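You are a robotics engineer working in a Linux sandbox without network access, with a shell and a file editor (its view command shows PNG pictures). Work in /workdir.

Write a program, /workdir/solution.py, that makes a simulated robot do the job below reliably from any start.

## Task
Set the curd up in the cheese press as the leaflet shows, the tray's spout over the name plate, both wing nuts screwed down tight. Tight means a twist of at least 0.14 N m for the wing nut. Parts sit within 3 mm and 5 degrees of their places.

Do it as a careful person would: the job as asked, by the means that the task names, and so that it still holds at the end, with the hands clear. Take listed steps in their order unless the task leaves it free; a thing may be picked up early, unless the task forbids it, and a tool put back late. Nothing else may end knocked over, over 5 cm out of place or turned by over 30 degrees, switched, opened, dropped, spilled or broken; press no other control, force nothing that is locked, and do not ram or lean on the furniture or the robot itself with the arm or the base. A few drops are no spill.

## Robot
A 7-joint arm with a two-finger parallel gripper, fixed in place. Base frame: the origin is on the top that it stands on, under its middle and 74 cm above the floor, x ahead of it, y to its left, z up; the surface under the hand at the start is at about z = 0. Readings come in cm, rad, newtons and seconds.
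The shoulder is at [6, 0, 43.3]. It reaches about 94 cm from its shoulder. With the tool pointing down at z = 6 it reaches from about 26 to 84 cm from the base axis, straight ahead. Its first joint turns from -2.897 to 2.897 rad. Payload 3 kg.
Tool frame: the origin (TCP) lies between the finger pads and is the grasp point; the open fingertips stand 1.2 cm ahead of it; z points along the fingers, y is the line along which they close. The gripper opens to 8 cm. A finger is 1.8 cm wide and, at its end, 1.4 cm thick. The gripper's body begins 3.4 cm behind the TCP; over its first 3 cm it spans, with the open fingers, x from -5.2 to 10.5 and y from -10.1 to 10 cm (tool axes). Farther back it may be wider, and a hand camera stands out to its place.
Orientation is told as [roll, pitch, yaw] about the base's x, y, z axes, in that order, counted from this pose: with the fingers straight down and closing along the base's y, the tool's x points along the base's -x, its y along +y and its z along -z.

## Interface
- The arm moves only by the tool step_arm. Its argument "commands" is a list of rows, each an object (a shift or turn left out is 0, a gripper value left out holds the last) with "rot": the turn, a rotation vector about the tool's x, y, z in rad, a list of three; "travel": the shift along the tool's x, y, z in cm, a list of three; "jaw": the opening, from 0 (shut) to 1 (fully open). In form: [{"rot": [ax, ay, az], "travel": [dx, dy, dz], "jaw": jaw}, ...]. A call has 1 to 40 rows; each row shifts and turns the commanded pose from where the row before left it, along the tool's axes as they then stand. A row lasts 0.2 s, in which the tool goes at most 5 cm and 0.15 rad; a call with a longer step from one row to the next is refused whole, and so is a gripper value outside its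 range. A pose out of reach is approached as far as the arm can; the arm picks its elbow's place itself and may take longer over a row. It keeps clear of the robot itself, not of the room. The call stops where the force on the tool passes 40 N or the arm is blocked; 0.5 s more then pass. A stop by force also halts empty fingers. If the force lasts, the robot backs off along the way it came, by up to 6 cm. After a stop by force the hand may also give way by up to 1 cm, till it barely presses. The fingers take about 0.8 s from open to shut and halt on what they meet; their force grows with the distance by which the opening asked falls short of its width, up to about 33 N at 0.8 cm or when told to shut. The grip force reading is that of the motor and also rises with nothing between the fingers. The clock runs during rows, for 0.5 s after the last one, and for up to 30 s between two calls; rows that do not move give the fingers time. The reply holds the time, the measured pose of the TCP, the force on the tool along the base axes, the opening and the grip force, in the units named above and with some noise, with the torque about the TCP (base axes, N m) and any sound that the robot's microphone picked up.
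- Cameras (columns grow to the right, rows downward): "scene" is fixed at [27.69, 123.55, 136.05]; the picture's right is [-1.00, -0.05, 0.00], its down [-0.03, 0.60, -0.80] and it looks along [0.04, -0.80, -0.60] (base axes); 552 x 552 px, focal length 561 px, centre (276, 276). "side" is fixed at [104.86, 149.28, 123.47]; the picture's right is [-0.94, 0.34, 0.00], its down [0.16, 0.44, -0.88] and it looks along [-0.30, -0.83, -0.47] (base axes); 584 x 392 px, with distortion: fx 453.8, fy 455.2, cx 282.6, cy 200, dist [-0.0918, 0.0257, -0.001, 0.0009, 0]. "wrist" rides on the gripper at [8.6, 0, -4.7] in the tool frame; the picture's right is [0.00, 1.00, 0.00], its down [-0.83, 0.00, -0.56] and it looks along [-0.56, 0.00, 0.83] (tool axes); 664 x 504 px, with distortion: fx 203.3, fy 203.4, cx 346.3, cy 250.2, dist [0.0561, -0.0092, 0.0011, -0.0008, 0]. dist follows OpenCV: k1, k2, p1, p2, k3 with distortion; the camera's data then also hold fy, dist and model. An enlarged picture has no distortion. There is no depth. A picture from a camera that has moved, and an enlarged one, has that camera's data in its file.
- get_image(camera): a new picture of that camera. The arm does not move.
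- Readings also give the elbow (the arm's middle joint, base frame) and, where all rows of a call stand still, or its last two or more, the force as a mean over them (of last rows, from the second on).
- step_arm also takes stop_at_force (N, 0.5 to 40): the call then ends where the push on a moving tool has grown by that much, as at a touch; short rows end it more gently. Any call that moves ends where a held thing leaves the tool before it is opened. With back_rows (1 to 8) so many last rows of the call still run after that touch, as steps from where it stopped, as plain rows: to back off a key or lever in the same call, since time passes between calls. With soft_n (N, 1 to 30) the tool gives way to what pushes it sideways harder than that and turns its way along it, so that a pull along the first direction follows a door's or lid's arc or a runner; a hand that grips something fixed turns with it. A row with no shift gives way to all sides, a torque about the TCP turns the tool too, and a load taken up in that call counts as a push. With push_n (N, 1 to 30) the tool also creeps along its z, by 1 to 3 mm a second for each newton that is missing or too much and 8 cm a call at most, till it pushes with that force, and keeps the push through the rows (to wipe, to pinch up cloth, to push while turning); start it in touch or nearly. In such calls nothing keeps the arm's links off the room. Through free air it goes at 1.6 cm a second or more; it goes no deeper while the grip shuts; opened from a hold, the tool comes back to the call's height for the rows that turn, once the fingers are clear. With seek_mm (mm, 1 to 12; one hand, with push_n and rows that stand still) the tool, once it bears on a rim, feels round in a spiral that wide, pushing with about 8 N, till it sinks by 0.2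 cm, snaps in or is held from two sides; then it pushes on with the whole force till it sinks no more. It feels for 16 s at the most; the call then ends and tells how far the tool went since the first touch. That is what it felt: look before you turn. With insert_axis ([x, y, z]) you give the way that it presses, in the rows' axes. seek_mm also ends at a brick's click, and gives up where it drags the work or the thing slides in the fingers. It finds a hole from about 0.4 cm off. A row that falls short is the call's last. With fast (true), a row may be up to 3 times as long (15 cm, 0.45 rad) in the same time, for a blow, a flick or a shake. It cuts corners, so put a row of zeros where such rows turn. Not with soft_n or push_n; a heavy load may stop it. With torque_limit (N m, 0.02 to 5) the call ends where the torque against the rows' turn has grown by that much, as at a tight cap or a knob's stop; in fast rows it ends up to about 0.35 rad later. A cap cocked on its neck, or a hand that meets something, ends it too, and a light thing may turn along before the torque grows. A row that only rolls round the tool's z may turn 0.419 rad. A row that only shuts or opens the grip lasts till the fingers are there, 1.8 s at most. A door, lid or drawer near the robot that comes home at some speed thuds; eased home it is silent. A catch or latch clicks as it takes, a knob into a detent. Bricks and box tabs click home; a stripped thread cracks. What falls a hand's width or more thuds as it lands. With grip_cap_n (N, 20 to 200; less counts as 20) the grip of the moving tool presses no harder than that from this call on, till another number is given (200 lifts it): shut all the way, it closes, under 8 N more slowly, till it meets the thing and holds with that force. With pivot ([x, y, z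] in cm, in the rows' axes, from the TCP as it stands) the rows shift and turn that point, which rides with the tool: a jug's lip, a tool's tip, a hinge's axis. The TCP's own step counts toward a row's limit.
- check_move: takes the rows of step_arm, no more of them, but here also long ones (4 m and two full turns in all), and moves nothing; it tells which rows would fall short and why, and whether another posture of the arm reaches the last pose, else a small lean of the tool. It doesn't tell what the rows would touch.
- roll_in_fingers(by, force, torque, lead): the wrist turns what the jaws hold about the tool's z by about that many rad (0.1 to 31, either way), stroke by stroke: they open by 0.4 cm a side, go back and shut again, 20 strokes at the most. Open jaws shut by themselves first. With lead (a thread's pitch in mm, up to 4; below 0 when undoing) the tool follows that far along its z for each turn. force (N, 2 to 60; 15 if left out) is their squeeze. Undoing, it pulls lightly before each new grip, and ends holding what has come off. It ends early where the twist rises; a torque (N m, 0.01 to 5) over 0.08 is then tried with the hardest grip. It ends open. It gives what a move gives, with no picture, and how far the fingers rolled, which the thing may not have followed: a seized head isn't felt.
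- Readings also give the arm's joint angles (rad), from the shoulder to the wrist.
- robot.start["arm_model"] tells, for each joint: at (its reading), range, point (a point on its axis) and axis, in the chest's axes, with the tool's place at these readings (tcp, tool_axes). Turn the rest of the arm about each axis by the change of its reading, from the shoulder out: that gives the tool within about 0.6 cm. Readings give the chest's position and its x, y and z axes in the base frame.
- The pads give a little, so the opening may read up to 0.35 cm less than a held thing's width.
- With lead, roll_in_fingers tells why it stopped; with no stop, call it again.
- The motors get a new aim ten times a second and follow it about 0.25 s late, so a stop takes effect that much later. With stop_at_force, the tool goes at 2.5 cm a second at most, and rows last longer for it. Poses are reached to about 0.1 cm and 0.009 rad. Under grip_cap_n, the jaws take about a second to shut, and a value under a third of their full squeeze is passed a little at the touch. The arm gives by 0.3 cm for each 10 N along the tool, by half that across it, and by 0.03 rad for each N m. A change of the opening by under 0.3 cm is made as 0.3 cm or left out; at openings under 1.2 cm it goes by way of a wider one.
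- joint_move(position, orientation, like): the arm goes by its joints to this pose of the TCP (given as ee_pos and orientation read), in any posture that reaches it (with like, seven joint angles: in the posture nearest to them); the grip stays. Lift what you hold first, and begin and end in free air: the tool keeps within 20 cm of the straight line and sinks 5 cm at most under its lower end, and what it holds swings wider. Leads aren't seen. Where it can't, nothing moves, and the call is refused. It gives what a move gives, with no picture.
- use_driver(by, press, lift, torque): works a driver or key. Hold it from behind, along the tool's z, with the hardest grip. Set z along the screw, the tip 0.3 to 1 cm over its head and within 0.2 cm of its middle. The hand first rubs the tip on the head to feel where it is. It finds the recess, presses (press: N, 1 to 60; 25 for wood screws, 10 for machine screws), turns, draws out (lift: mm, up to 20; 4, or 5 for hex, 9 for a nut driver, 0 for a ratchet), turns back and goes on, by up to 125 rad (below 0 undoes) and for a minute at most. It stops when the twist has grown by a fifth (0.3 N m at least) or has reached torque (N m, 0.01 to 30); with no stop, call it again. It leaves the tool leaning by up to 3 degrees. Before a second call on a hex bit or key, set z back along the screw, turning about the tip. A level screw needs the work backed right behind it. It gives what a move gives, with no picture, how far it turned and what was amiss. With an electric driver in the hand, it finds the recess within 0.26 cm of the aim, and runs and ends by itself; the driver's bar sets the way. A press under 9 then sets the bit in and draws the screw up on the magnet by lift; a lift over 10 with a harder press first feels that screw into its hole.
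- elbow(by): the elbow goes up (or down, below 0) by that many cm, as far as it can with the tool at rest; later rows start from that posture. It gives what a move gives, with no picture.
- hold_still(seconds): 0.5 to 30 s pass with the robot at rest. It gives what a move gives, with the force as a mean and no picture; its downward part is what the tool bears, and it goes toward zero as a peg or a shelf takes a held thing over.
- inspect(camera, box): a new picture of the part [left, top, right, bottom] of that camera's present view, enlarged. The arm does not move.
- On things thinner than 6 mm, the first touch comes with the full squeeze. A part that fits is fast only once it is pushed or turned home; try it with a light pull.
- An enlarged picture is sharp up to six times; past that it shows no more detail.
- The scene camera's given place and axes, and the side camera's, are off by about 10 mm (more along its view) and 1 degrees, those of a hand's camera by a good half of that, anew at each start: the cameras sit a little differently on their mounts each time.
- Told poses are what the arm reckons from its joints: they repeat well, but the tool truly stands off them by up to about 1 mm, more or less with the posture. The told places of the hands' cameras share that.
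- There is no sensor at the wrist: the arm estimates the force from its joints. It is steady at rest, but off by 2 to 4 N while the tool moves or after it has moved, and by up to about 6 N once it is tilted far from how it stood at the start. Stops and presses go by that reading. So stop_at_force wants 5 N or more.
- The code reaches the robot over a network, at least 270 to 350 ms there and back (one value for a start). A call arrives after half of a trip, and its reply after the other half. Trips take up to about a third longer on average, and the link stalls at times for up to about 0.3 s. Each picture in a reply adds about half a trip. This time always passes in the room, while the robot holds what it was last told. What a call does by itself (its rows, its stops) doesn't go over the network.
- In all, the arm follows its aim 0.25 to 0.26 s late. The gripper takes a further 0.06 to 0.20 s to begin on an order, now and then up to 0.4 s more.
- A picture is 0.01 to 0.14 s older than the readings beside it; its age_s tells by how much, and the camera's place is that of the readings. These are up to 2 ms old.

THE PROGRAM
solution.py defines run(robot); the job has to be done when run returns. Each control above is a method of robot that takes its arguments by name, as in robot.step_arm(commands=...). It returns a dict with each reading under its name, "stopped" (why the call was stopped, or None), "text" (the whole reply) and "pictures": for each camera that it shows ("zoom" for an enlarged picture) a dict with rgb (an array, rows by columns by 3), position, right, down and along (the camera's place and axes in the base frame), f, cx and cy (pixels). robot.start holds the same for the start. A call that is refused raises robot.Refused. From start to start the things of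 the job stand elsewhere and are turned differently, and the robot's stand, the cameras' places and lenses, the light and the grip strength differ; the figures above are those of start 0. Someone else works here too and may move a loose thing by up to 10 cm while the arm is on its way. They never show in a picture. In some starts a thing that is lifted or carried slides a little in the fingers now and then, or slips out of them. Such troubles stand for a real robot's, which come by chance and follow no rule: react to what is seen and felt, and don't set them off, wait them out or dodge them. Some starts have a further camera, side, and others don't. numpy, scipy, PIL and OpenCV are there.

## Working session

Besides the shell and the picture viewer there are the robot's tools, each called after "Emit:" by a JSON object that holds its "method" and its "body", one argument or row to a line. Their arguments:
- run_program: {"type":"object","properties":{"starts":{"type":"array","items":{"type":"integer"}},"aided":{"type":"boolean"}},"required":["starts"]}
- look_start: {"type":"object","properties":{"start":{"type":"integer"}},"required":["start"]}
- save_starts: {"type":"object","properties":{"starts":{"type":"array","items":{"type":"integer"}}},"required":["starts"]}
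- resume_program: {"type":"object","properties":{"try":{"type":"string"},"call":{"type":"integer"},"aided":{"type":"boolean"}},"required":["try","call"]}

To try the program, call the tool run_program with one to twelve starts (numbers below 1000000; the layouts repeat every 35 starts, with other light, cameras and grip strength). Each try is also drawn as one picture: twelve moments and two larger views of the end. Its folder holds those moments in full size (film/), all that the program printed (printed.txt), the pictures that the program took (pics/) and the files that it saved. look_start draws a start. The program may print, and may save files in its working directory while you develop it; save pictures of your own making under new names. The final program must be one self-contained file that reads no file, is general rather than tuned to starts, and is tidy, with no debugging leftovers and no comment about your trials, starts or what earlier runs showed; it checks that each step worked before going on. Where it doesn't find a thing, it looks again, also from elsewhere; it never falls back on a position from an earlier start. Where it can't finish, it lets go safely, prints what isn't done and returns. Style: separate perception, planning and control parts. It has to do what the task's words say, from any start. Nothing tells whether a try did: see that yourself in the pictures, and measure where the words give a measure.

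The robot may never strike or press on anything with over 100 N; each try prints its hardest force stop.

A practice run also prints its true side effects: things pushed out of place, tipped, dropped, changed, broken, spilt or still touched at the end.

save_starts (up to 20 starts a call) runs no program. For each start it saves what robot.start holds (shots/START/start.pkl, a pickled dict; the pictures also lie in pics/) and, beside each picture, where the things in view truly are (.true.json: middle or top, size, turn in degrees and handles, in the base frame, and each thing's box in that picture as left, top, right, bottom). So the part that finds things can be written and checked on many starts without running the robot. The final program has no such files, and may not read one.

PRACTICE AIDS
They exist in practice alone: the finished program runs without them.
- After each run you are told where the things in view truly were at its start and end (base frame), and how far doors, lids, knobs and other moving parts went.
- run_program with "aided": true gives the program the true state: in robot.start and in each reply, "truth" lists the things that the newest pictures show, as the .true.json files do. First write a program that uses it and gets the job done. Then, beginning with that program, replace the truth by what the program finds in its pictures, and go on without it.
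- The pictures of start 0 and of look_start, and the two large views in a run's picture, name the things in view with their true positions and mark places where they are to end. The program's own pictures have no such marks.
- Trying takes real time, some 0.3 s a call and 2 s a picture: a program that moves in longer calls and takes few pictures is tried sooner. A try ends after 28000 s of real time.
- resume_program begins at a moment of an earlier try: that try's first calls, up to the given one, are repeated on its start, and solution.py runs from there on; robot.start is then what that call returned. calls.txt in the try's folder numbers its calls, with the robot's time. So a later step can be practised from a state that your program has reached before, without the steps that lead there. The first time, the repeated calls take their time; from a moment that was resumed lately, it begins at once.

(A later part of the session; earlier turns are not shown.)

```bash
cd /workdir; cat src/c_view.py src/d_search.py
```

```text
# ======================================================================================
# Perception: pictures, and shapes fitted to their edges
# ======================================================================================

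CAMERA_IN_TOOL = Pose([8.57, 0.0, -4.63], turn(Y * -34.2 * DEG) @ turn(Z * 90 * DEG))


class View:
    """A picture of the hand's camera without distortion, and where that camera stood."""

    def __init__(self, picture, tcp, opening, mount=CAMERA_IN_TOOL):
        self.f = np.array([picture["f"], picture.get("fy", picture["f"])], float)
        self.centre = np.array([picture["cx"], picture["cy"]], float) - 0.5
        self.rgb = np.ascontiguousarray(picture["rgb"])
        if "dist" in picture:
            lens = np.array([[self.f[0], 0, self.centre[0]], [0, self.f[1], self.centre[1]],
                             [0, 0, 1]])
            self.rgb = cv2.undistort(self.rgb, lens, np.array(picture["dist"], float))
        self.size = np.array(self.rgb.shape[1::-1])
        u, _, vt = np.linalg.svd(np.array([picture[k] for k in ("right", "down", "along")]).T)
        self.tool = Pose(tcp, u @ vt @ CAMERA_IN_TOOL.R.T)
        self.eye = self.tool @ mount
        self.screens = [Body(hand_shape(round(opening, 1)), self.tool)]
        self.grey = np.zeros(3)

    def project(self, points):
        q = self.eye.local(points)
        return self.centre + self.f * q[..., :2] / np.maximum(q[..., 2:], 1e-3)

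    def ray(self, pixels):
        q = (np.asarray(pixels, float) - self.centre) / self.f
        return unit(np.concatenate([q, np.ones_like(q[..., :1])], -1) @ self.eye.R.T)

    def on_level(self, pixels, z):
        ray = self.ray(pixels)
        return self.eye.p + ray * ((z - self.eye.p[2]) / np.minimum(ray[..., 2], -1e-3))[..., None]

    def inside(self, pixels, border=3):
        return ((pixels >= border) & (pixels <= self.size - 1 - border)).all(-1)

    def shows(self, points, screens=()):
        """Which of the points lie in the picture with nothing in front of them."""
        shown = self.inside(self.project(points))
        for screen in [*self.screens, *screens]:
            if shown.any():
                shown[shown] = ~screen.hides(points[shown], self.eye.p)
        return shown

    def pixels_per_cm(self, point):
        return self.f[0] / max(self.eye.local(point)[2], 1.0)

    @functools.lru_cache(maxsize=8)
    def logs(self, sigma):
        """The logarithms of red, green and blue, blurred."""
        return cv2.log(cv2.GaussianBlur(self.rgb.astype(np.float32), (0, 0), sigma) + 10.0)

    def balance(self, board, screens, otherwise):
        """Takes the colour of the grey board as neutral."""
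        points = board.pose(np.mgrid[-33:33:1.5, -17:13:1.5, BOARD_TOP:2].reshape(3, -1).T)
        points = points[self.shows(points, screens)]
        self.grey = otherwise
        if len(points) > 60:
            self.grey = np.median(sample(self.logs(1.0), self.project(points)[None])[0], axis=0)

    def tint(self, colours, pixels):
        """How like the colours the picture is at some pixels, from 0 to 1."""
        logs = sample(self.logs(1.0), pixels) - self.grey
        features = logs @ np.array([[1, 0, 1 / 3], [-1, -1, 1 / 3], [0, 1, 1 / 3]])
        return np.max([np.exp(-0.5 * (((features - mean) / spread) ** 2).sum(-1))
                       for mean, spread in colours], axis=0).astype(np.float32)

    @functools.lru_cache(maxsize=8)
    def coil_outline(self, sigma, radius):
        """What is red, with gaps up to twice the radius filled in."""
        logs = self.logs(1.0)
        clear = (logs[..., 0] - logs[..., 1] < 0.5) | (logs[..., 0] + logs[..., 2] < 2 * logs[..., 1] + 0.2)
        clear = cv2.medianBlur(clear.astype(np.uint8), 3)
        near = cv2.distanceTransform(clear, cv2.DIST_L2, cv2.DIST_MASK_PRECISE) <= radius
        filled = cv2.distanceTransform(near.astype(np.uint8), cv2.DIST_L2,
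                                       cv2.DIST_MASK_PRECISE) > radius
        return cv2.GaussianBlur(0.7 * filled.astype(np.float32), (0, 0), sigma)

    def strips(self, body, pixels, sigma):
        """The picture at some pixels, with colour boosted against light and shade."""
        sigma = max(1.0, round(sigma * 2) / 2)
        if body.shape.coil:
            radius = 3 * round(self.pixels_per_cm(body.middle) / 4)
            return np.dstack([sample(self.coil_outline(sigma, radius), pixels)] * 3)
        logs = sample(self.logs(sigma), pixels)
        return 1.6 * logs - logs.mean(-1, keepdims=True)


def sample(image, pixels):
    pixels = np.asarray(pixels, np.float32)
    return cv2.remap(image, pixels[..., 0], pixels[..., 1], cv2.INTER_LINEAR,
                     borderMode=cv2.BORDER_REPLICATE)


def nearest_edges(view, body, pixels, normals, span):
    """Seeks an edge within span pixels along each normal: (offset, trust from 0 to 1)."""
    pitch = max(0.7, span / 8)
    sigma, aside = max(1.0, 0.8 * pitch), max(2.0, 1.3 * pitch)
    count = int(np.ceil(span / pitch)) + 2
    offsets = pitch * np.arange(-count, count + 1)
    across = pixels[:, None] + offsets[None, :, None] * normals[:, None]
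    along = (normals[:, ::-1] * (-1, 1))[:, None] * aside
    strips = [view.strips(body, across + k * along, sigma) for k in (-1, 0, 1)]
    profile = sum(strips) / 3
    slope = np.linalg.norm(profile[:, 2:] - profile[:, :-2], axis=-1) * sigma / pitch
    skew = np.linalg.norm(strips[2] - strips[0], axis=-1)[:, 2:-2] * sigma / aside
    left, mid, right = slope[:, :-2], slope[:, 1:-1], slope[:, 2:]
    offsets = offsets[2:-2]
    trust = mid ** 2 / (mid ** 2 + 0.035 ** 2) / (1 + (skew / (0.45 * mid + 1e-6)) ** 4)
    trust *= (mid >= left) & (mid > right)
    best = (trust * mid ** 0.3 * np.exp(-0.5 * (offsets / (0.7 * span)) ** 2)).argmax(1)
    pick = np.arange(len(pixels)), best
    bend = np.minimum(left[pick] - 2 * mid[pick] + right[pick], -1e-9)
    fine = np.clip(0.5 * (left[pick] - right[pick]) / bend, -0.5, 0.5)
    return offsets[best] + pitch * fine, trust[pick]


class Match:
    """A body's edge points, paired with the edges found within span (cm) of them in a view."""

    def __init__(self, view, body, span, screens=()):
        (points,), tangents, (seen,) = body.shape.edges(body.pose.local([view.eye.p]))
        points, tangents = points[seen], tangents[seen]
        pixels = view.project(body.pose(points))
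        ahead = view.project(body.pose(points + 0.01 * tangents)) - pixels
        self.view, self.scale = view, view.pixels_per_cm(body.middle)
        seen = view.shows(body.pose(points), screens)
        self.share = seen.mean() if len(seen) else 0.0
        seen &= np.linalg.norm(ahead, axis=1) > 0.002 * self.scale
        self.points, self.normals = points[seen], unit(ahead[seen])[:, ::-1] * (-1, 1)
        self.span = max(2.0, span * self.scale)
        self.offset = self.trust = np.zeros(0)
        if seen.any():
            self.offset, self.trust = nearest_edges(view, body, pixels[seen], self.normals,
                                                    self.span)
        self.targets = pixels[seen] + self.offset[:, None] * self.normals

    def equations(self, pose, middle):
        """Normal equations for the twist about middle that brings the points to their edges."""
        view, world = self.view, pose(self.points)
        q = view.eye.local(world)
        miss = ((view.project(world) - self.targets) * self.normals).sum(1)
        g = self.normals * view.f / q[:, 2:]
        g = np.c_[g, -(g * q[:, :2]).sum(1) / q[:, 2]] @ view.eye.R.T
        J = np.c_[g, np.cross(world - middle, g)]
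        spread = max(0.6, self.span / 3)
        weight = self.trust / (1 + (miss / spread) ** 2) ** 2 / spread ** 2 * min(1, 40 / len(q))
        return J.T @ (weight[:, None] * J), J.T @ (weight * miss)


def slack(across, up, tilt, yaw):
    """How far a fit may be expected to move a body: cm, cm, degrees, degrees."""
    return np.array([across, across, up, tilt * DEG, tilt * DEG, yaw * DEG])


def fit(body, views, spans, leeway, screens=()):
    """The body moved, within leeway, till its edges lie on those that the views show."""
    pivot = Pose(body.shape.middle)
    anchor = pose = body.pose @ pivot
    for span in spans:
        matches = [Match(v, Body(body.shape, pose @ pivot.inv()), span, screens) for v in views]
        for _ in range(4):
            H, b = np.diag(leeway ** -2.0), pose.twist_from(anchor) / leeway ** 2
            for match in matches:
                if len(match.points) > 3:
                    h, g = match.equations(pose @ pivot.inv(), pose.p)
                    H, b = H + h, b + g
            pose = pose.nudged(-np.linalg.solve(H, b))
    return Body(body.shape, pose @ pivot.inv())


def support(body, views, screens=()):
    """The share of the body's visible edges that the views bear out."""
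    found, total = 0.0, 0.25 * len(body.shape.points)
    counted = 0
    for view in views:
        match = Match(view, body, 0.08, screens)
        found += (match.trust * np.exp(-0.5 * (match.offset / (0.5 * match.span)) ** 2)).sum()
        counted += len(match.trust)
    return found / max(counted, 0.4 * total, 10)


def narrowing(span):
    """Spans for a fit that begins with edges up to span away."""
    return [s for s in span * 0.55 ** np.arange(8) if s > 0.06] + [0.05, 0.05]

SLIDE, DIRECTIONS = 12, 8
SURE = 0.4


def grain(shape):
    """The step, in cm, by which a shape's outline is slid over a picture."""
    return float(np.clip(0.07 * shape.reach, 0.12, 0.5))


def edge_maps(patch):
    """How clearly each cell of a patch shows an edge across each of several directions."""
    gx, gy = (cv2.Sobel(patch, -1, 1 - k, k) / 4 for k in (0, 1))
    across = [np.linalg.norm(gx * np.cos(a) + gy * np.sin(a), axis=-1)
              for a in np.arange(DIRECTIONS) * np.pi / DIRECTIONS]
    maps = []
    for k, strength in enumerate(across):
        pure = np.maximum(strength - 1.3 * across[(k + DIRECTIONS // 2) % DIRECTIONS], 0)
        maps.append(cv2.GaussianBlur(pure / (pure + 0.08), (0, 0), 0.6))
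    return np.array(maps)


def slide_outline(view, shape, rotations, middle, colours=None):
    """Slides a shape in each rotation over the picture round middle.

    Gives each rotation's best score, and the pixel at which the shape's middle then lies.
    """
    step = grain(shape) * view.pixels_per_cm(middle)
    half = int(2 * shape.reach / grain(shape)) + SLIDE
    size, centre = 2 * half + 1, view.project(middle)
    grid = centre + step * (np.dstack(np.meshgrid(np.arange(size), np.arange(size))) - half)
    body = Body(shape, Pose(middle - shape.middle))
    maps = edge_maps(view.strips(body, grid, 0.55 * step)) * view.inside(grid)
    slides = np.array(list(itertools.product(range(-SLIDE, SLIDE + 1), repeat=2)))

    def cells(points):
        pixels = view.project((points - shape.middle) @ rotations.transpose(0, 2, 1) + middle)
        index = np.clip(np.round((pixels - centre) / step), SLIDE - half, half - SLIDE) + half
        return pixels, (index @ (1, size)).astype(np.int32)

    every = max(1, (len(shape.points) + len(shape.walls)) // 130)
    points, tangents, seen = shape.edges((view.eye.p - middle) @ rotations + shape.middle, every)
    pixels, index = cells(points)
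    ahead = cells(points + 0.01 * tangents)[0] - pixels
    direction = np.round(np.arctan2(ahead[..., 0], -ahead[..., 1]) / np.pi * DIRECTIONS)
    index += (direction % DIRECTIONS).astype(np.int32) * size ** 2
    shifts = (slides @ (1, size)).astype(np.int32)
    scores = np.array([maps.take(i[s, None] + shifts).mean(0) for i, s in zip(index, seen)])
    if colours:
        patch = view.tint(colours, grid)
        scores *= [0.3 + patch.take(i[:, None] + shifts).mean(0) for i in cells(shape.filling)[1]]
    return scores.max(1), centre + step * slides[scores.argmax(1)]


def peaks(image, radius, least):
    """The pixels that top an image within radius, highest first."""
    size = 2 * int(radius) + 1
    rows, columns = np.nonzero((image > least) & (image >= cv2.dilate(image, np.ones((size, size)))))
    order = np.argsort(-image[rows, columns])
    return np.c_[columns, rows][order].astype(float)


def press_candidates(view):
    """Places where something green and large enough for the bed may lie on the table."""
    logs = view.logs(1.5)
    green = np.minimum(logs[..., 1] - logs[..., 0], logs[..., 1] - logs[..., 2] + 0.05) > 0.1
    cell, half = 1.0, 110
    grid = np.dstack(np.meshgrid(*[cell * np.arange(-half, half + 1)] * 2, [BED_TOP]))
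    top = sample(green.astype(np.float32), view.project(grid))
    top *= view.shows(grid.reshape(-1, 3)).reshape(top.shape)
    score = cv2.GaussianBlur(top, (0, 0), 4.5) - cv2.GaussianBlur(top, (0, 0), 13)
    places = [grid[int(r), int(c)] for c, r in peaks(score, 8, 0.2)]
    return [p for p in places if np.linalg.norm(p[:2]) < 90]


def best_of(bodies, views, screens=()):
    """(support, body) for the body that the views bear out best."""
    return max(((support(b, views, screens), b) for b in bodies), key=lambda pair: pair[0])


def refit(body, views, spans, leeway, screens=()):
    """The best of several fits, one from each span, as (support, body)."""
    return best_of([fit(body, views, narrowing(s), leeway, screens) for s in spans], views, screens)


def press_near(view, place):
    """(support, body) for the press near a place, whichever way round it stands."""
    middle, rotations = np.r_[place[:2], PRESS.middle[2]], yaws(45, np.pi)
    scores, pixels = slide_outline(view, PRESS, rotations, middle)
    starts = [Pose(view.on_level(pixels[k], middle[2]) - PRESS.middle, rotations[k])
              for k in np.argsort(-scores)[:2]]
    return best_of([fit(Body(PRESS, pose), [view], narrowing(0.8), slack(2, 0.1, 0.2, 5))
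                    for pose in starts], [view])


def name_plate_side(press, view):
    """How yellow the strip is along each long side of the bed, the -y side first."""
    strip = np.mgrid[-2.5:2.6:0.25, 6.4:7.0:0.05, 1.8:3.4:0.2].reshape(3, -1).T
    shares = []
    for side in SIDES:
        points = press.pose(strip * (1, side, 1))
        shares.append(view.tint(YELLOW, view.project(points)[None]).mean()
                      * view.shows(points, [press]).mean())
    return shares


def find_leaflet(board, overview, views):
    """The leaflet that stands by the board, or None."""
    u, v = np.mgrid[-19:20:5.4, 0.06:1:0.17].reshape(2, -1)
    face = np.c_[u, 9.6 * v, 26.5 * v]
    beside = np.vstack([face[:6] - 4 * X, face[-6:] + 4 * X, face[::6] * X - 2 * Y])
    feet = board.pose(np.mgrid[-50:51:2.0, -40:41:2.0, 0:1].reshape(3, -1).T)
    pixels = np.dstack(np.meshgrid(*map(np.arange, overview.size)))
    paper = cv2.GaussianBlur(overview.tint(PAPER, pixels), (0, 0), 2)
    feet = feet[board.distance(feet + 0.5 * Z) > 0]
    guesses = []
    for R in yaws(48):
        inner, outer = (sample(paper, overview.project(feet[:, None] + p @ R.T)).mean(1)
                        for p in (face, beside))
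        k = np.argmax(inner - outer)
        guesses.append((inner[k] - outer[k], Pose(feet[k], R)))
    guesses.sort(key=lambda guess: -guess[0])
    views = [overview, *views]
    score, leaflet = best_of([fit(Body(LEAFLET, pose), views, narrowing(3.0), slack(3, 0.1, 0.3, 8))
                              for _, pose in guesses[:4]], views)
    return leaflet if score > 0.3 else None


def cloth_heights(relief, views, screens):
    """A generous mound wherever the views agree on a broad patch of yellow or green."""
    every = 4
    cells = np.moveaxis(np.indices(np.array(relief.heights.shape) // every), 0, -1) * every
    places = relief.places(cells + every / 2, 1.5)
    seen, coloured = np.zeros((2, *places.shape[:2]))
    for view in views:
        shown = view.shows(places.reshape(-1, 3), screens).reshape(seen.shape)
        seen += shown
        coloured += shown * (view.tint(YELLOW + GREEN, view.project(places)) > 0.15)
    patch = (coloured > 0.7 * seen).astype(np.uint8)
    for operation, size in ((cv2.MORPH_CLOSE, 3), (cv2.MORPH_OPEN, 11), (cv2.MORPH_CLOSE, 9)):
        patch = cv2.morphologyEx(patch, operation, cv2.getStructuringElement(cv2.MORPH_ELLIPSE, (size, size)))
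    inward = cv2.distanceTransform(patch, cv2.DIST_L2, 3) * every * relief.CELL
    return cv2.resize(np.minimum(2.5 * inward, 11), relief.heights.shape[::-1])


def circle_votes(view, kind, pixels, cell):
    """How clearly the circles of a kind show round each of a grid of pixels."""
    step = np.linalg.norm(np.median(np.diff(pixels, axis=0), axis=(0, 1)))
    maps = edge_maps(view.strips(Body(kind.shape, Pose()), pixels, 0.5 * step))
    votes = 1.0
    for radius in kind.circles:
        ring = 0.0
        for k in range(2 * DIRECTIONS):
            a = k * np.pi / DIRECTIONS
            shift = np.round(radius / cell * np.array([np.sin(a), np.cos(a)])).astype(int)
            ring += np.roll(maps[k % DIRECTIONS], -shift, (0, 1)) / (2 * DIRECTIONS)
        votes = votes * ring
    return votes ** (1 / len(kind.circles))


def sightings(kind, view, ground, screens, count=4):
    """(strength, place) for the spots in a view that look most like a part of this kind."""
    size = min(kind.shape.reach, 3.0 if kind is not CROSSBAR_KIND else 1.5)
    cell = max(0.13, (max(kind.circles) / 16) if kind.circles else size / 7)
    rim = view.on_level(np.array([(0, 0), (0, 1), (1, 0), (1, 1)]) * view.size, 2.0)[:, :2]
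    low, high = (np.clip(c, view.eye.p[:2] - 60, view.eye.p[:2] + 60) for c in (rim.min(0), rim.max(0)))
    pixels = view.project(np.dstack(np.meshgrid(np.arange(low[0], high[0], cell),
                                                np.arange(low[1], high[1], cell), [2.0])))
    tint = view.tint(kind.colours, pixels) * view.inside(pixels)
    inner, outer = (cv2.GaussianBlur(tint, (0, 0), share * size / cell) for share in (0.5, 1.3))
    strength = inner - outer
    if kind.circles:
        strength = circle_votes(view, kind, pixels, cell) * np.minimum(3 * inner, 1)
    found = []
    for column, row in peaks(strength.astype(np.float32), size / cell, 0.04)[:25].astype(int):
        ray = view.ray(pixels[row, column])
        place = ground.landing(view.eye.p, ray, min(kind.shape.middle[2], 1.0))
        if place[2] < 15 and view.shows(place[None], screens)[0]:
            level = ground.under(place)
            found.append((strength[row, column],
                          view.on_level(pixels[row, column], level + kind.shape.middle[2])))
    return found[:count]


def likeness(kind, body, views, screens=()):
    """How well the views bear out both the edges and the colour of a part."""
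    tints = [0.0]
    for view in views:
        points = body.pose(kind.shape.filling)
        points = points[view.shows(points, screens)]
        if len(points) > 5:
            tints.append(view.tint(kind.colours, view.project(points)[None]).mean())
    return support(body, views, screens) * min(1.0, 0.2 + 2.5 * max(tints))


def resting(shape, rotation, view, pixel, middle, ground):
    """The body, turned so, that lies on the ground near middle and shows at a pixel."""
    corners = (shape.corners - shape.middle) @ rotation.T
    for _ in range(2):
        level = (ground.under(middle + 0.85 * corners) - corners[:, 2]).max()
        middle = view.on_level(pixel, np.clip(level, middle[2] - 1.5, middle[2] + 1.5))
    return Body(shape, Pose(middle - rotation @ shape.middle, rotation))


def stood_upright(kind, body, ground):
    """The body set exactly upright on the ground, if it nearly stands so; else None."""
    up = Z if body.pose.axis[2] > 0 or not kind.reversible else -Z
    if angle(body.pose.axis, up) > 16 * DEG:
        return None
    rotation = swing(body.pose.axis, up) @ body.pose.R
    upright = body.placed(Pose(body.middle - rotation @ body.shape.middle, rotation))
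    inside = upright.middle + 0.7 * (upright.corners - upright.middle)
    sink = upright.corners[:, 2].min() - ground.under(inside).max()
    return upright.placed(upright.pose.shifted(-sink * Z)) if abs(sink) < 0.7 else None


def sharpened(kind, body, views, ground, screens, span):
    """(likeness, body) after a fit; standing upright is taken where it fits about as well."""
    body = fit(body, views, narrowing(span), slack(1, 0.3, 10, 10), screens)
    score, upright = likeness(kind, body, views, screens), stood_upright(kind, body, ground)
    if upright:
        upright = fit(upright, views, narrowing(0.6 * span), slack(1, 0.03, 0.1, 10), screens)
        upright_score = likeness(kind, upright, views, screens)
        if upright_score > 0.9 * score:
            return max(score, upright_score), upright
    return score, body


def locate(kind, place, views, ground, screens):
    """(likeness, body) for the part of this kind that fits best near a place."""
    views = [view for view in views if view.shows(place[None], screens)[0]]
    if not views:
        return 0.0, None
    views = sorted(views, key=lambda view: -min(*view.project(place), *view.size - view.project(place)))[:3]
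    scores, pixels = slide_outline(views[0], kind.shape, kind.attitudes, place, kind.colours)
    level = kind.attitudes[:, 2, 2] > 0.999
    span = 2 * grain(kind.shape)
    found = [sharpened(kind, resting(kind.shape, kind.attitudes[k], views[0], pixels[k], place, ground),
                       views, ground, screens, span)
             for k in {*np.argsort(-scores)[:4], np.argmax(scores * level)}]
    score, body = max(found, key=lambda pair: pair[0])
    if kind.turns == 1:
        found = [sharpened(kind, body.placed(body.pose @ Pose(R=R)), views, ground, screens, 0.2)
                 for R in yaws(4)]
    return max(found, key=lambda pair: pair[0])


def find_parts(kind, count, views, ground, screens, taken):
    """Up to count (likeness, body) pairs for parts of a kind, away from the bodies taken."""
    spots = sorted((s for view in views for s in sightings(kind, view, ground, screens)),
                   key=lambda spot: -spot[0])
    found, tried = [], []
    for _, place in spots:
        if (all(np.linalg.norm((place - p)[:2]) > 5 * grain(kind.shape) for p in tried)
                and all(body.distance(place) > 0.3 for body in taken + [b for _, b in found])):
            tried.append(place)
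            score, body = locate(kind, place, views, ground, screens)
            if score > SURE * 0.6 and all(b.distance(body.middle) > 0.3 for _, b in found):
                found.append((score, body))
        if len(tried) > count + 6 or sum(score > SURE for score, _ in found) >= count + 1:
            break
    return sorted(found, key=lambda pair: -pair[0])[:count + 2]


def camera_mount(views):
    """Where the camera truly sits on the hand, from a picture of each open finger."""
    H, b = np.eye(3) * 1e-3, np.zeros(3)
    for side, view in zip(SIDES, views):
        view.screens = []
        finger = open_fingers_shape([side])
        middle = view.tool(finger.middle)
        pixel = slide_outline(view, finger, view.tool.R[None], middle)[1][0]
        across = np.eye(3) - np.outer(view.ray(pixel), view.ray(pixel))
        H, b = H + across, b + across @ (view.eye.p - middle)
    fingers = Body(open_fingers_shape(SIDES), views[0].tool.shifted(np.linalg.solve(H, b)))
    fingers = fit(fingers, views, [0.2, 0.12, 0.07, 0.04, 0.025, 0.02], slack(1, 1, 1, 1))
    return fingers.pose.inv() @ views[0].eye, support(fingers, views)
```

```bash
cd /workdir; cat src/e_arm.py; cat xl3.py solution.py t6.py dv.py
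```

```text
# ======================================================================================
# Planning: what the arm reaches, what it would touch, and which way it goes
# ======================================================================================

FLANGE_BACK, WRIST_OFFSET = 20.7, 8.8
WRIST_SPAN = (27.0, 69.0)


def spin(axes, angles):
    """Rotation matrices about one axis for many angles."""
    k = np.cross(np.eye(3), axes)
    return (np.eye(3) + np.sin(angles)[:, None, None] * k
            + (1 - np.cos(angles))[:, None, None] * (k @ k))


class Kinematics:
    def __init__(self, start):
        model = start["arm_model"]
        chest = Pose(start["chest position"], np.array(start["chest axes"]).T)
        self.zero = np.array(model["at"])
        self.low, self.high = np.array(model["range"]).T
        self.points = chest(model["point"])
        self.axes = unit(np.array(model["axis"]) @ chest.R.T)
        self.tool = chest @ Pose(model["tcp"], np.array(model["tool_axes"]).T)
        self.shoulder = self.points[0]

    def forward(self, joints):
        """For rows of joint angles: joint points, joint axes, tool places and tool axes."""
        R, t = np.tile(np.eye(3), (len(joints), 1, 1)), np.zeros((len(joints), 3))
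        points, axes = [], []
        for i, (point, axis) in enumerate(zip(self.points, self.axes)):
            points.append(R @ point + t)
            axes.append(R @ axis)
            R = R @ spin(axis, joints[:, i] - self.zero[i])
            t = points[-1] - R @ point
        return np.stack(points, 1), np.stack(axes, 1), R @ self.tool.p + t, R @ self.tool.R

    def polar(self, pose):
        """A tool pose as azimuth, radius, height, roll and two angles of lean."""
        x, y = pose.p[:2] - self.shoulder[:2]
        azimuth = np.arctan2(y, x)
        relative = turn(-Z * azimuth) @ pose.R @ FINGERS_DOWN
        lean = swing(Z, relative[:, 2])
        roll = (rotvec(lean.T @ relative)[2] + 135 * DEG) % (2 * np.pi) - 135 * DEG
        return np.r_[azimuth, np.hypot(x, y), pose.p[2], roll, rotvec(lean)[:2]]

    def from_polar(self, polar):
        azimuth, radius, height, roll = polar[:4]
        radial = turn(Z * azimuth)
        return Pose(np.r_[self.shoulder[:2] + radius * radial[:2, 0], height],
                    radial @ turn(np.r_[polar[4:], 0]) @ turn(Z * roll) @ FINGERS_DOWN)

    def wrist_span(self, pose):
        """How far from the shoulder the wrist stands, with the elbow up."""
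        flange = pose.p - FLANGE_BACK * pose.axis - self.shoulder
        inward = -unit(np.r_[flange[:2], 0]) - 0.3 * Z * (pose.axis[:2] @ unit(flange[:2]))
        return np.linalg.norm(flange + WRIST_OFFSET * unit(inward - pose.axis * (inward @ pose.axis)))

    def within_span(self, pose, least, most):
        """The pose, moved toward or away from the shoulder till the arm reaches it."""
        outward = unit(np.r_[pose.p[:2] - self.shoulder[:2], 0])
        for _ in range(60):
            span = self.wrist_span(pose)
            if least <= span <= most:
                break
            pose = pose.shifted(outward * (0.4 if span < least else -0.4))
        return pose

    def solve(self, poses):
        """Joint angles with the elbow as high as the limits allow, and each one's strain.

        The strain is 0 for an easy pose, about 1 for an awkward one, infinite out of reach.
        """
        places, frames = np.array([p.p for p in poses]), np.array([p.R for p in poses])
        polar = np.array([self.polar(p) for p in poses])
        joints = np.tile([0, 0.3, 0, 2.1, 0, 0.75, 0], (len(poses), 1))
        joints[:, 0], joints[:, 6] = polar[:, 0], -polar[:, 3]
        scale = np.r_[np.ones(3), np.full(3, 25.0)]
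        for step in range(30):
            joints = np.clip(joints, self.low + 0.03, self.high - 0.03)
            points, axes, tcp, R = self.forward(joints)
            miss = scale * np.c_[places - tcp, rotvec(frames @ R.transpose(0, 2, 1))]
            J = (scale * np.concatenate([np.cross(axes, tcp[:, None] - points), axes], 2))
            inverse = J @ np.linalg.inv(J.transpose(0, 2, 1) @ J + 2.0 * np.eye(6))
            wish = self._crowding(joints) * -1.5
            wish[:, 2] -= 0.3 * joints[:, 2]
            wish *= step < 22
            change = wish + np.einsum("nij,nj->ni", inverse, miss - np.einsum("nij,ni->nj", J, wish))
            joints = joints + change / np.maximum(1, np.abs(change).max(1, keepdims=True) / 0.4)
        strain = (np.abs(joints[:, 2] * np.sin(joints[:, 1])) + 0.3 * np.abs(joints[:, 2])
                  + 6 * (self._crowding(joints) ** 2).sum(1)
                  + 3 * np.maximum(joints[:, 3] - 2.8, 0) + 2 * np.maximum(1.0 - joints[:, 3], 0))
        strain[(np.linalg.norm(miss, axis=1) > 0.15) | (joints[:, 3] < 0.68)] = np.inf
        return joints, strain

    def _crowding(self, joints):
        crowding = (np.maximum(joints - (self.high - 0.45), 0)
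                    + np.minimum(joints - (self.low + 0.45), 0))
        crowding[:, 3] = 0
        return crowding

    def link_balls(self, joints):
        """Centres of balls, LINK_RADIUS wide, that cover the forearm and wrist."""
        points, axes, _, _ = self.forward(joints)
        elbow, wrist, side = points[:, 3], points[:, 5], axes[:, 5]
        balls = [wrist + s * (elbow - wrist) + d * side
                 for s in (0, 0.15, 0.3, 0.5, 0.75, 1) for d in (0, 6.5 * (s < 0.6))]
        return np.stack(balls, 1)


LINK_RADIUS = 6.2


def surface_points(solids, spacing):
    points = []
    for solid in solids:
        hull = ConvexHull(solid.corners)
        for a, b, c in hull.points[hull.simplices]:
            n = int(np.ceil(max(np.linalg.norm(e) for e in (b - a, c - b, a - c)) / spacing))
            i, j = np.triu_indices(n + 1)
            points.append(a + np.outer(i / n, b - a) + np.outer(1 - j / n, c - a))
    points = np.vstack(points)
    return points[np.unique((points / spacing).round(), axis=0, return_index=True)[1]]


class Hand:
    """Points on the gripper, for measuring how near it comes to things."""

    def __init__(self):
        self.body = surface_points(hand_solids(), 1.1)
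        self.body = np.vstack([self.body] + [s.corners for s in hand_solids()])
        finger = finger_solids(0.0)[3:]
        self.finger = np.vstack([surface_points(finger, 0.45)] + [s.corners for s in finger])

    def fingers(self, opening):
        right = self.finger + Y * opening / 2
        return np.vstack([right, right * (1, -1, 1)])


def clearance(points, bodies, enough=3.0):
    """The least distance from the points to the bodies, up to enough."""
    least = enough
    for body in bodies:
        local = body.pose.local(points)
        for solid in body.shape.solids:
            near = ((local > solid.corners.min(0) - least)
                    & (local < solid.corners.max(0) + least)).all(1)
            if near.any():
                least = min(least, solid.distance(local[near]).min())
    return least


def straight(start, end, step=1.0, turn_step=0.1):
    """Poses along the straight way from start (left out) to end."""
    twist = end.twist_from(start)
    count = int(np.ceil(max(np.linalg.norm(twist[:3]) / step,
                            np.linalg.norm(twist[3:]) / turn_step, 1e-6)))
    return [start.nudged(twist * (i + 1) / count) for i in range(count)]


def arched(kinematics, start, end, height, step=3.5, turn_step=0.12):
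    """Poses that rise from start to a height, go round the shoulder and sink to end."""
    rise = start.shifted(Z * max(0.0, height - start.p[2]))
    sink = end.shifted(Z * max(0.0, height - end.p[2]))
    a, b = kinematics.polar(rise), kinematics.polar(sink)
    count = int(np.ceil(max(np.linalg.norm((b - a)[:3] * (max(a[1], b[1]), 1, 1)) / step,
                            (abs((b - a)[[0, 3]].sum()) + np.linalg.norm((b - a)[4:])) / turn_step,
                            1e-6)))
    poses = (straight(start, rise, step)
             + [kinematics.from_polar(a + (b - a) * (i + 1) / count) for i in range(count)]
             + straight(sink, end, step))
    spans = kinematics.wrist_span(start), kinematics.wrist_span(end)
    limited = []
    for pose in poses[:-1]:
        room = [0.3 * np.linalg.norm(pose.p - p.p) for p in (start, end)]
        least = min(WRIST_SPAN[0], spans[0] + room[0], spans[1] + room[1])
        most = max(WRIST_SPAN[1], spans[0] - room[0], spans[1] - room[1])
        limited.append(kinematics.within_span(pose, least - 0.1, most + 0.1))
    return limited + [end]

import sys,pickle,glob,time
for f in sorted(glob.glob('/workdir/src/[a-e]_*.py')): exec(compile(open(f).read(),f,'exec'))
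class XX:
    def __init__(s,robot):
        s.r=robot; s.log=[]; s.upd(robot.start); s.k=Kinematics(robot.start); s.P=robot.start['pictures']['wrist']
    def upd(s,r):
        s.last=r; s.T=Pose(r['ee_pos'],Rotation.from_euler('xyz',r['orientation']).as_matrix()@FINGERS_DOWN); return r
    def follow(s,poses,still=0,**k):
        rows=[]; a=s.T
        for p in poses:
            for b in straight(a,p,4.8,.145):
                rows.append(dict(rot=rotvec(a.R.T@b.R).tolist(),travel=a.local(b.p).tolist())); a=b
        rows+=[{}]*still
        for i in range(0,len(rows),40):
            r=s.upd(s.r.step_arm(commands=rows[i:i+40],**k))
            if r['stopped']: break
        if np.linalg.norm(s.T.p-a.p)>.5: print('short',a.p,s.T.p)
        return r
    def arch(s,T,h=30,**k): return s.follow(arched(s.k,s.T,T,h),**k)
    def jaw(s,w): return s.upd(s.r.step_arm(commands=[dict(jaw=w/8.)]+[{}]*2))
    def keep(s,r,name,tag):
        pic=r['pictures'][name]; s.log.append(dict(tag=tag,pic=pic,p=s.T.p,R=s.T.R,width=s.last['width'],q=s.last['joint angles'],reply={k:v for k,v in r.items() if k!='pictures'})); return View(pic,s.T.p,s.last['width'])
    def img(s,tag): return s.keep(s.r.get_image(camera='wrist'),'wrist',tag)
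    def zoom(s,tag,pts,lim=6):
        P=s.P; size=np.array([664,504.]); q=(s.T@CAMERA_IN_TOOL).local(np.array(pts,float)); u=np.array([P['cx'],P['cy']])+P['f']*q[:,:2]/q[:,2:]
        lo,hi=np.clip(u.min(0),0,size),np.clip(u.max(0),0,size); z=np.clip(min(size/np.maximum(hi-lo,1)),1,lim); wh=size/z
        l=np.clip((lo+hi-wh)/2,0,size-wh)
        return s.keep(s.r.inspect(camera='wrist',box=[*map(float,l),*map(float,l+wh)]),'zoom',tag)
    def save(s,name='log.pkl'): pickle.dump(s.log,open(name,'wb'))
def viewposes(k,target,dist,now,betas=(12,22),tilts=(0,12,24),yaws=range(-60,151,30),w=3.0):
    az=np.arctan2(*(np.array(target[:2])-k.shoulder[:2])[::-1]); P=[];C=[]
    for y,t,b in itertools.product(yaws,tilts,betas):
        R=tool_axes(az+y*DEG,t*DEG); d=R@turn(Y*-b*DEG)@Z
        T=Pose(target-dist*d-R@CAMERA_IN_TOOL.p,R); P.append(T)
        C.append(w*angle(d,-Z)**2+0.15*np.linalg.norm(T.twist_from(now)[3:]))
    q,st=k.solve(P); C=np.array(C)+st; i=np.argmin(C)
    return P[i],C[i]
import sys; sys.path.insert(0,'/workdir')
from xl3 import *
def run(robot):
    t0=time.time(); x=XX(robot); k=x.k
    az=k.polar(x.T)[0]; R=tool_axes(az,15*DEG)
    T=Pose(np.r_[k.shoulder[:2]+43*np.array([np.cos(az),np.sin(az)]),48],R)
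    x.arch(T,40,still=1); v=x.img('over')
    sc,b=max([press_at(v,p) for p in press_candidates(v)],key=lambda f:f[0]); B=b.pose
    if B.local([0,0,0])[1]>0: B=B@Pose(R=turn(Z*np.pi))
    x.zoom('bed0',B(PRESS.corners*[1.3,1.6,1]))
    for sgn in (-1,1): x.zoom('fo',[x.T([0.3,sgn*4.9,0.1])])
    x.jaw(1.6); x.zoom('fc',[x.T([0.3,0,0.1])]); x.jaw(8)
    for c in [(-27,-14),(-27,9),(-1,9),(25,9),(25,-14),(-1,-14)]:
        T,cost=viewposes(k,B([*c,1]),38,x.T); x.arch(T,30,still=1)
        x.zoom('tile',B([(c[0]+a*17,c[1]+b*15,1) for a in SIDES for b in SIDES]))
    for ys in [(-60,),(30,),(120,)]:
        T,cost=viewposes(k,B([0,0,4]),28,x.T,yaws=ys,betas=(12,22,32),tilts=(0,10),w=.1)
        if np.isfinite(cost) and T.p[2]>22:
            x.arch(T,29,still=1); x.zoom('bed',B(PRESS.corners))
    x.save(); print('wall',round(t0),round(time.time()-t0),round(sc,2))
from cal1 import *
from gt import parts
M=pickle.load(open('mounts.pkl','rb')); ims=[]; W={}
for s in (list(map(int,sys.argv[1:])) or BED):
    L=pickle.load(open(f'runs/009_start{s}/log.pkl','rb')); t0=time.time()
    mk=lambda tag:[View(l['pic'],l['p'],8,Pose(*M[s])) for l in L if l['tag']==tag]
    over,=mk('over'); V=mk('tile'); b0,=mk('bed0')
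    sc,press=max([press_near(over,p) for p in press_candidates(over)],key=lambda f:f[0])
    if press.pose.R[:,0]@bedpose(s).R[:,0]<0: press=press.placed(press.pose@Pose(R=turn(Z*np.pi)))
    sc,press=refit(press,[b0]+V,(.5,.2),slack(1,.05,.1,3)); board=Body(BOARD,press.pose); stand=Body(ROBOT_STAND,Pose())
    g=np.zeros(3)
    for v in [over,b0]+V: v.balance(board,[press,stand],g); g=v.grey
    leaf=find_leaflet(board,over,V); t1=time.time()
    scr=[press,stand]+([leaf] if leaf else [])
    ground=Relief(press.pose).with_bodies([board,press]); cl=cloth_heights(ground,[over]+V,scr); t2=time.time()
    print('==',s,round(sc,2),press.pose.twist_from(bedpose(s))[:3],'plate',np.round([name_plate_side(press,v) for v in [b0,V[5]]],2).tolist(),'leaf',leaf and (press.pose.local(leaf.pose.p),round(yawof(press.pose.R.T@leaf.pose.R)),round(support(leaf,[over]+V),2)),round(t1-t0,1),round(t2-t1,1))
    taken=[]; W[s]=dict(press=(press.pose.p,press.pose.R),leaf=(leaf.pose.p,leaf.pose.R),cloth=cl.astype(np.float16),parts=[])
    for kind in dict(LEAFLET_STEPS):
        n=sum(k is kind for k,_ in LEAFLET_STEPS); t0=time.time()
        f=find_parts(kind,n,V,ground,scr,taken); o=''
        for sc,b in f:
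            d=[(np.linalg.norm(b.middle-c),tl) for nm,c,y,tl in parts(s) if nm in kind.name]; d,tl=min(d); t=angle(b.pose.axis,Z)/DEG
            o+=f' {sc:.2f}'+('' if d<.35 else f'(d{d:.1f})' if d<2 else f'X{press.pose.local(b.middle).round()}')+(f'(t{t:.0f}/{tl})' if d<2 and min(abs(t-tl),abs(180-t-tl))>6 else '')
        print('  ',kind.name+o,f'[{time.time()-t0:.1f}]',end=';'); taken+=[b for _,b in f[:n]]; W[s]['parts']+=[(kind.name,b.pose.p,b.pose.R) for _,b in f[:n]]
    print()
    h=np.maximum(ground.with_bodies(scr+taken).heights,cl); ims.append(cv2.applyColorMap(np.uint8(np.sqrt(np.clip(h.T[::-1]/27,0,1))*255),cv2.COLORMAP_TURBO)[...,::-1])
mont(ims,cols=4,w=400); pickle.dump(W,open('worlds.pkl','wb'))
import sys,pickle,glob,time,json
for f in sorted(glob.glob('/workdir/src/[a-f]_*.py')): exec(compile(open(f).read(),f,'exec'))
from mont import mont
from PIL import Image
np.set_printoptions(precision=2,suppress=True,linewidth=180)
def overlay(view,bodies,crop=True,others=(),pad=20,size=480):
    im=np.ascontiguousarray((255*np.clip(view.rgb/255.,0,1)**.7).astype(np.uint8)); U=[np.zeros((0,2))]
    for b in bodies:
        (P,),T,(vis,)=b.shape.edges(b.pose.local([view.eye.p])); W=b.pose(P[vis])
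        U.append(view.project(W[view.shows(W,others)]))
    U=np.vstack(U); lo=np.zeros(2);hi=np.array(im.shape[1::-1],float)
    if crop and len(U):
        c=(U.min(0)+U.max(0))/2; h=(U.max(0)-U.min(0)).max()/2+pad; lo=c-h; hi=c+h
    s=size/(hi-lo)[0]
    M=np.array([[s,0,-lo[0]*s],[0,s,-lo[1]*s]]); im=cv2.warpAffine(im,M,(size,int((hi-lo)[1]*s+.5)),flags=cv2.INTER_CUBIC)
    for u in (U-lo)*s: cv2.circle(im,(int(u[0]*16),int(u[1]*16)),11,(255,0,255),-1,cv2.LINE_AA,4)
    return im
def loadpic(f):
    p=json.load(open(f[:-4]+'.json')); p['rgb']=np.array(Image.open(f).convert('RGB')); return p
def picview(f,opening=8):
    p=loadpic(f); v=View(p,np.zeros(3),opening); return View(p,np.array(p['position'])-v.eye.p,opening)
def yawof(R): return np.degrees(np.arctan2(R[1,0],R[0,0]))
```

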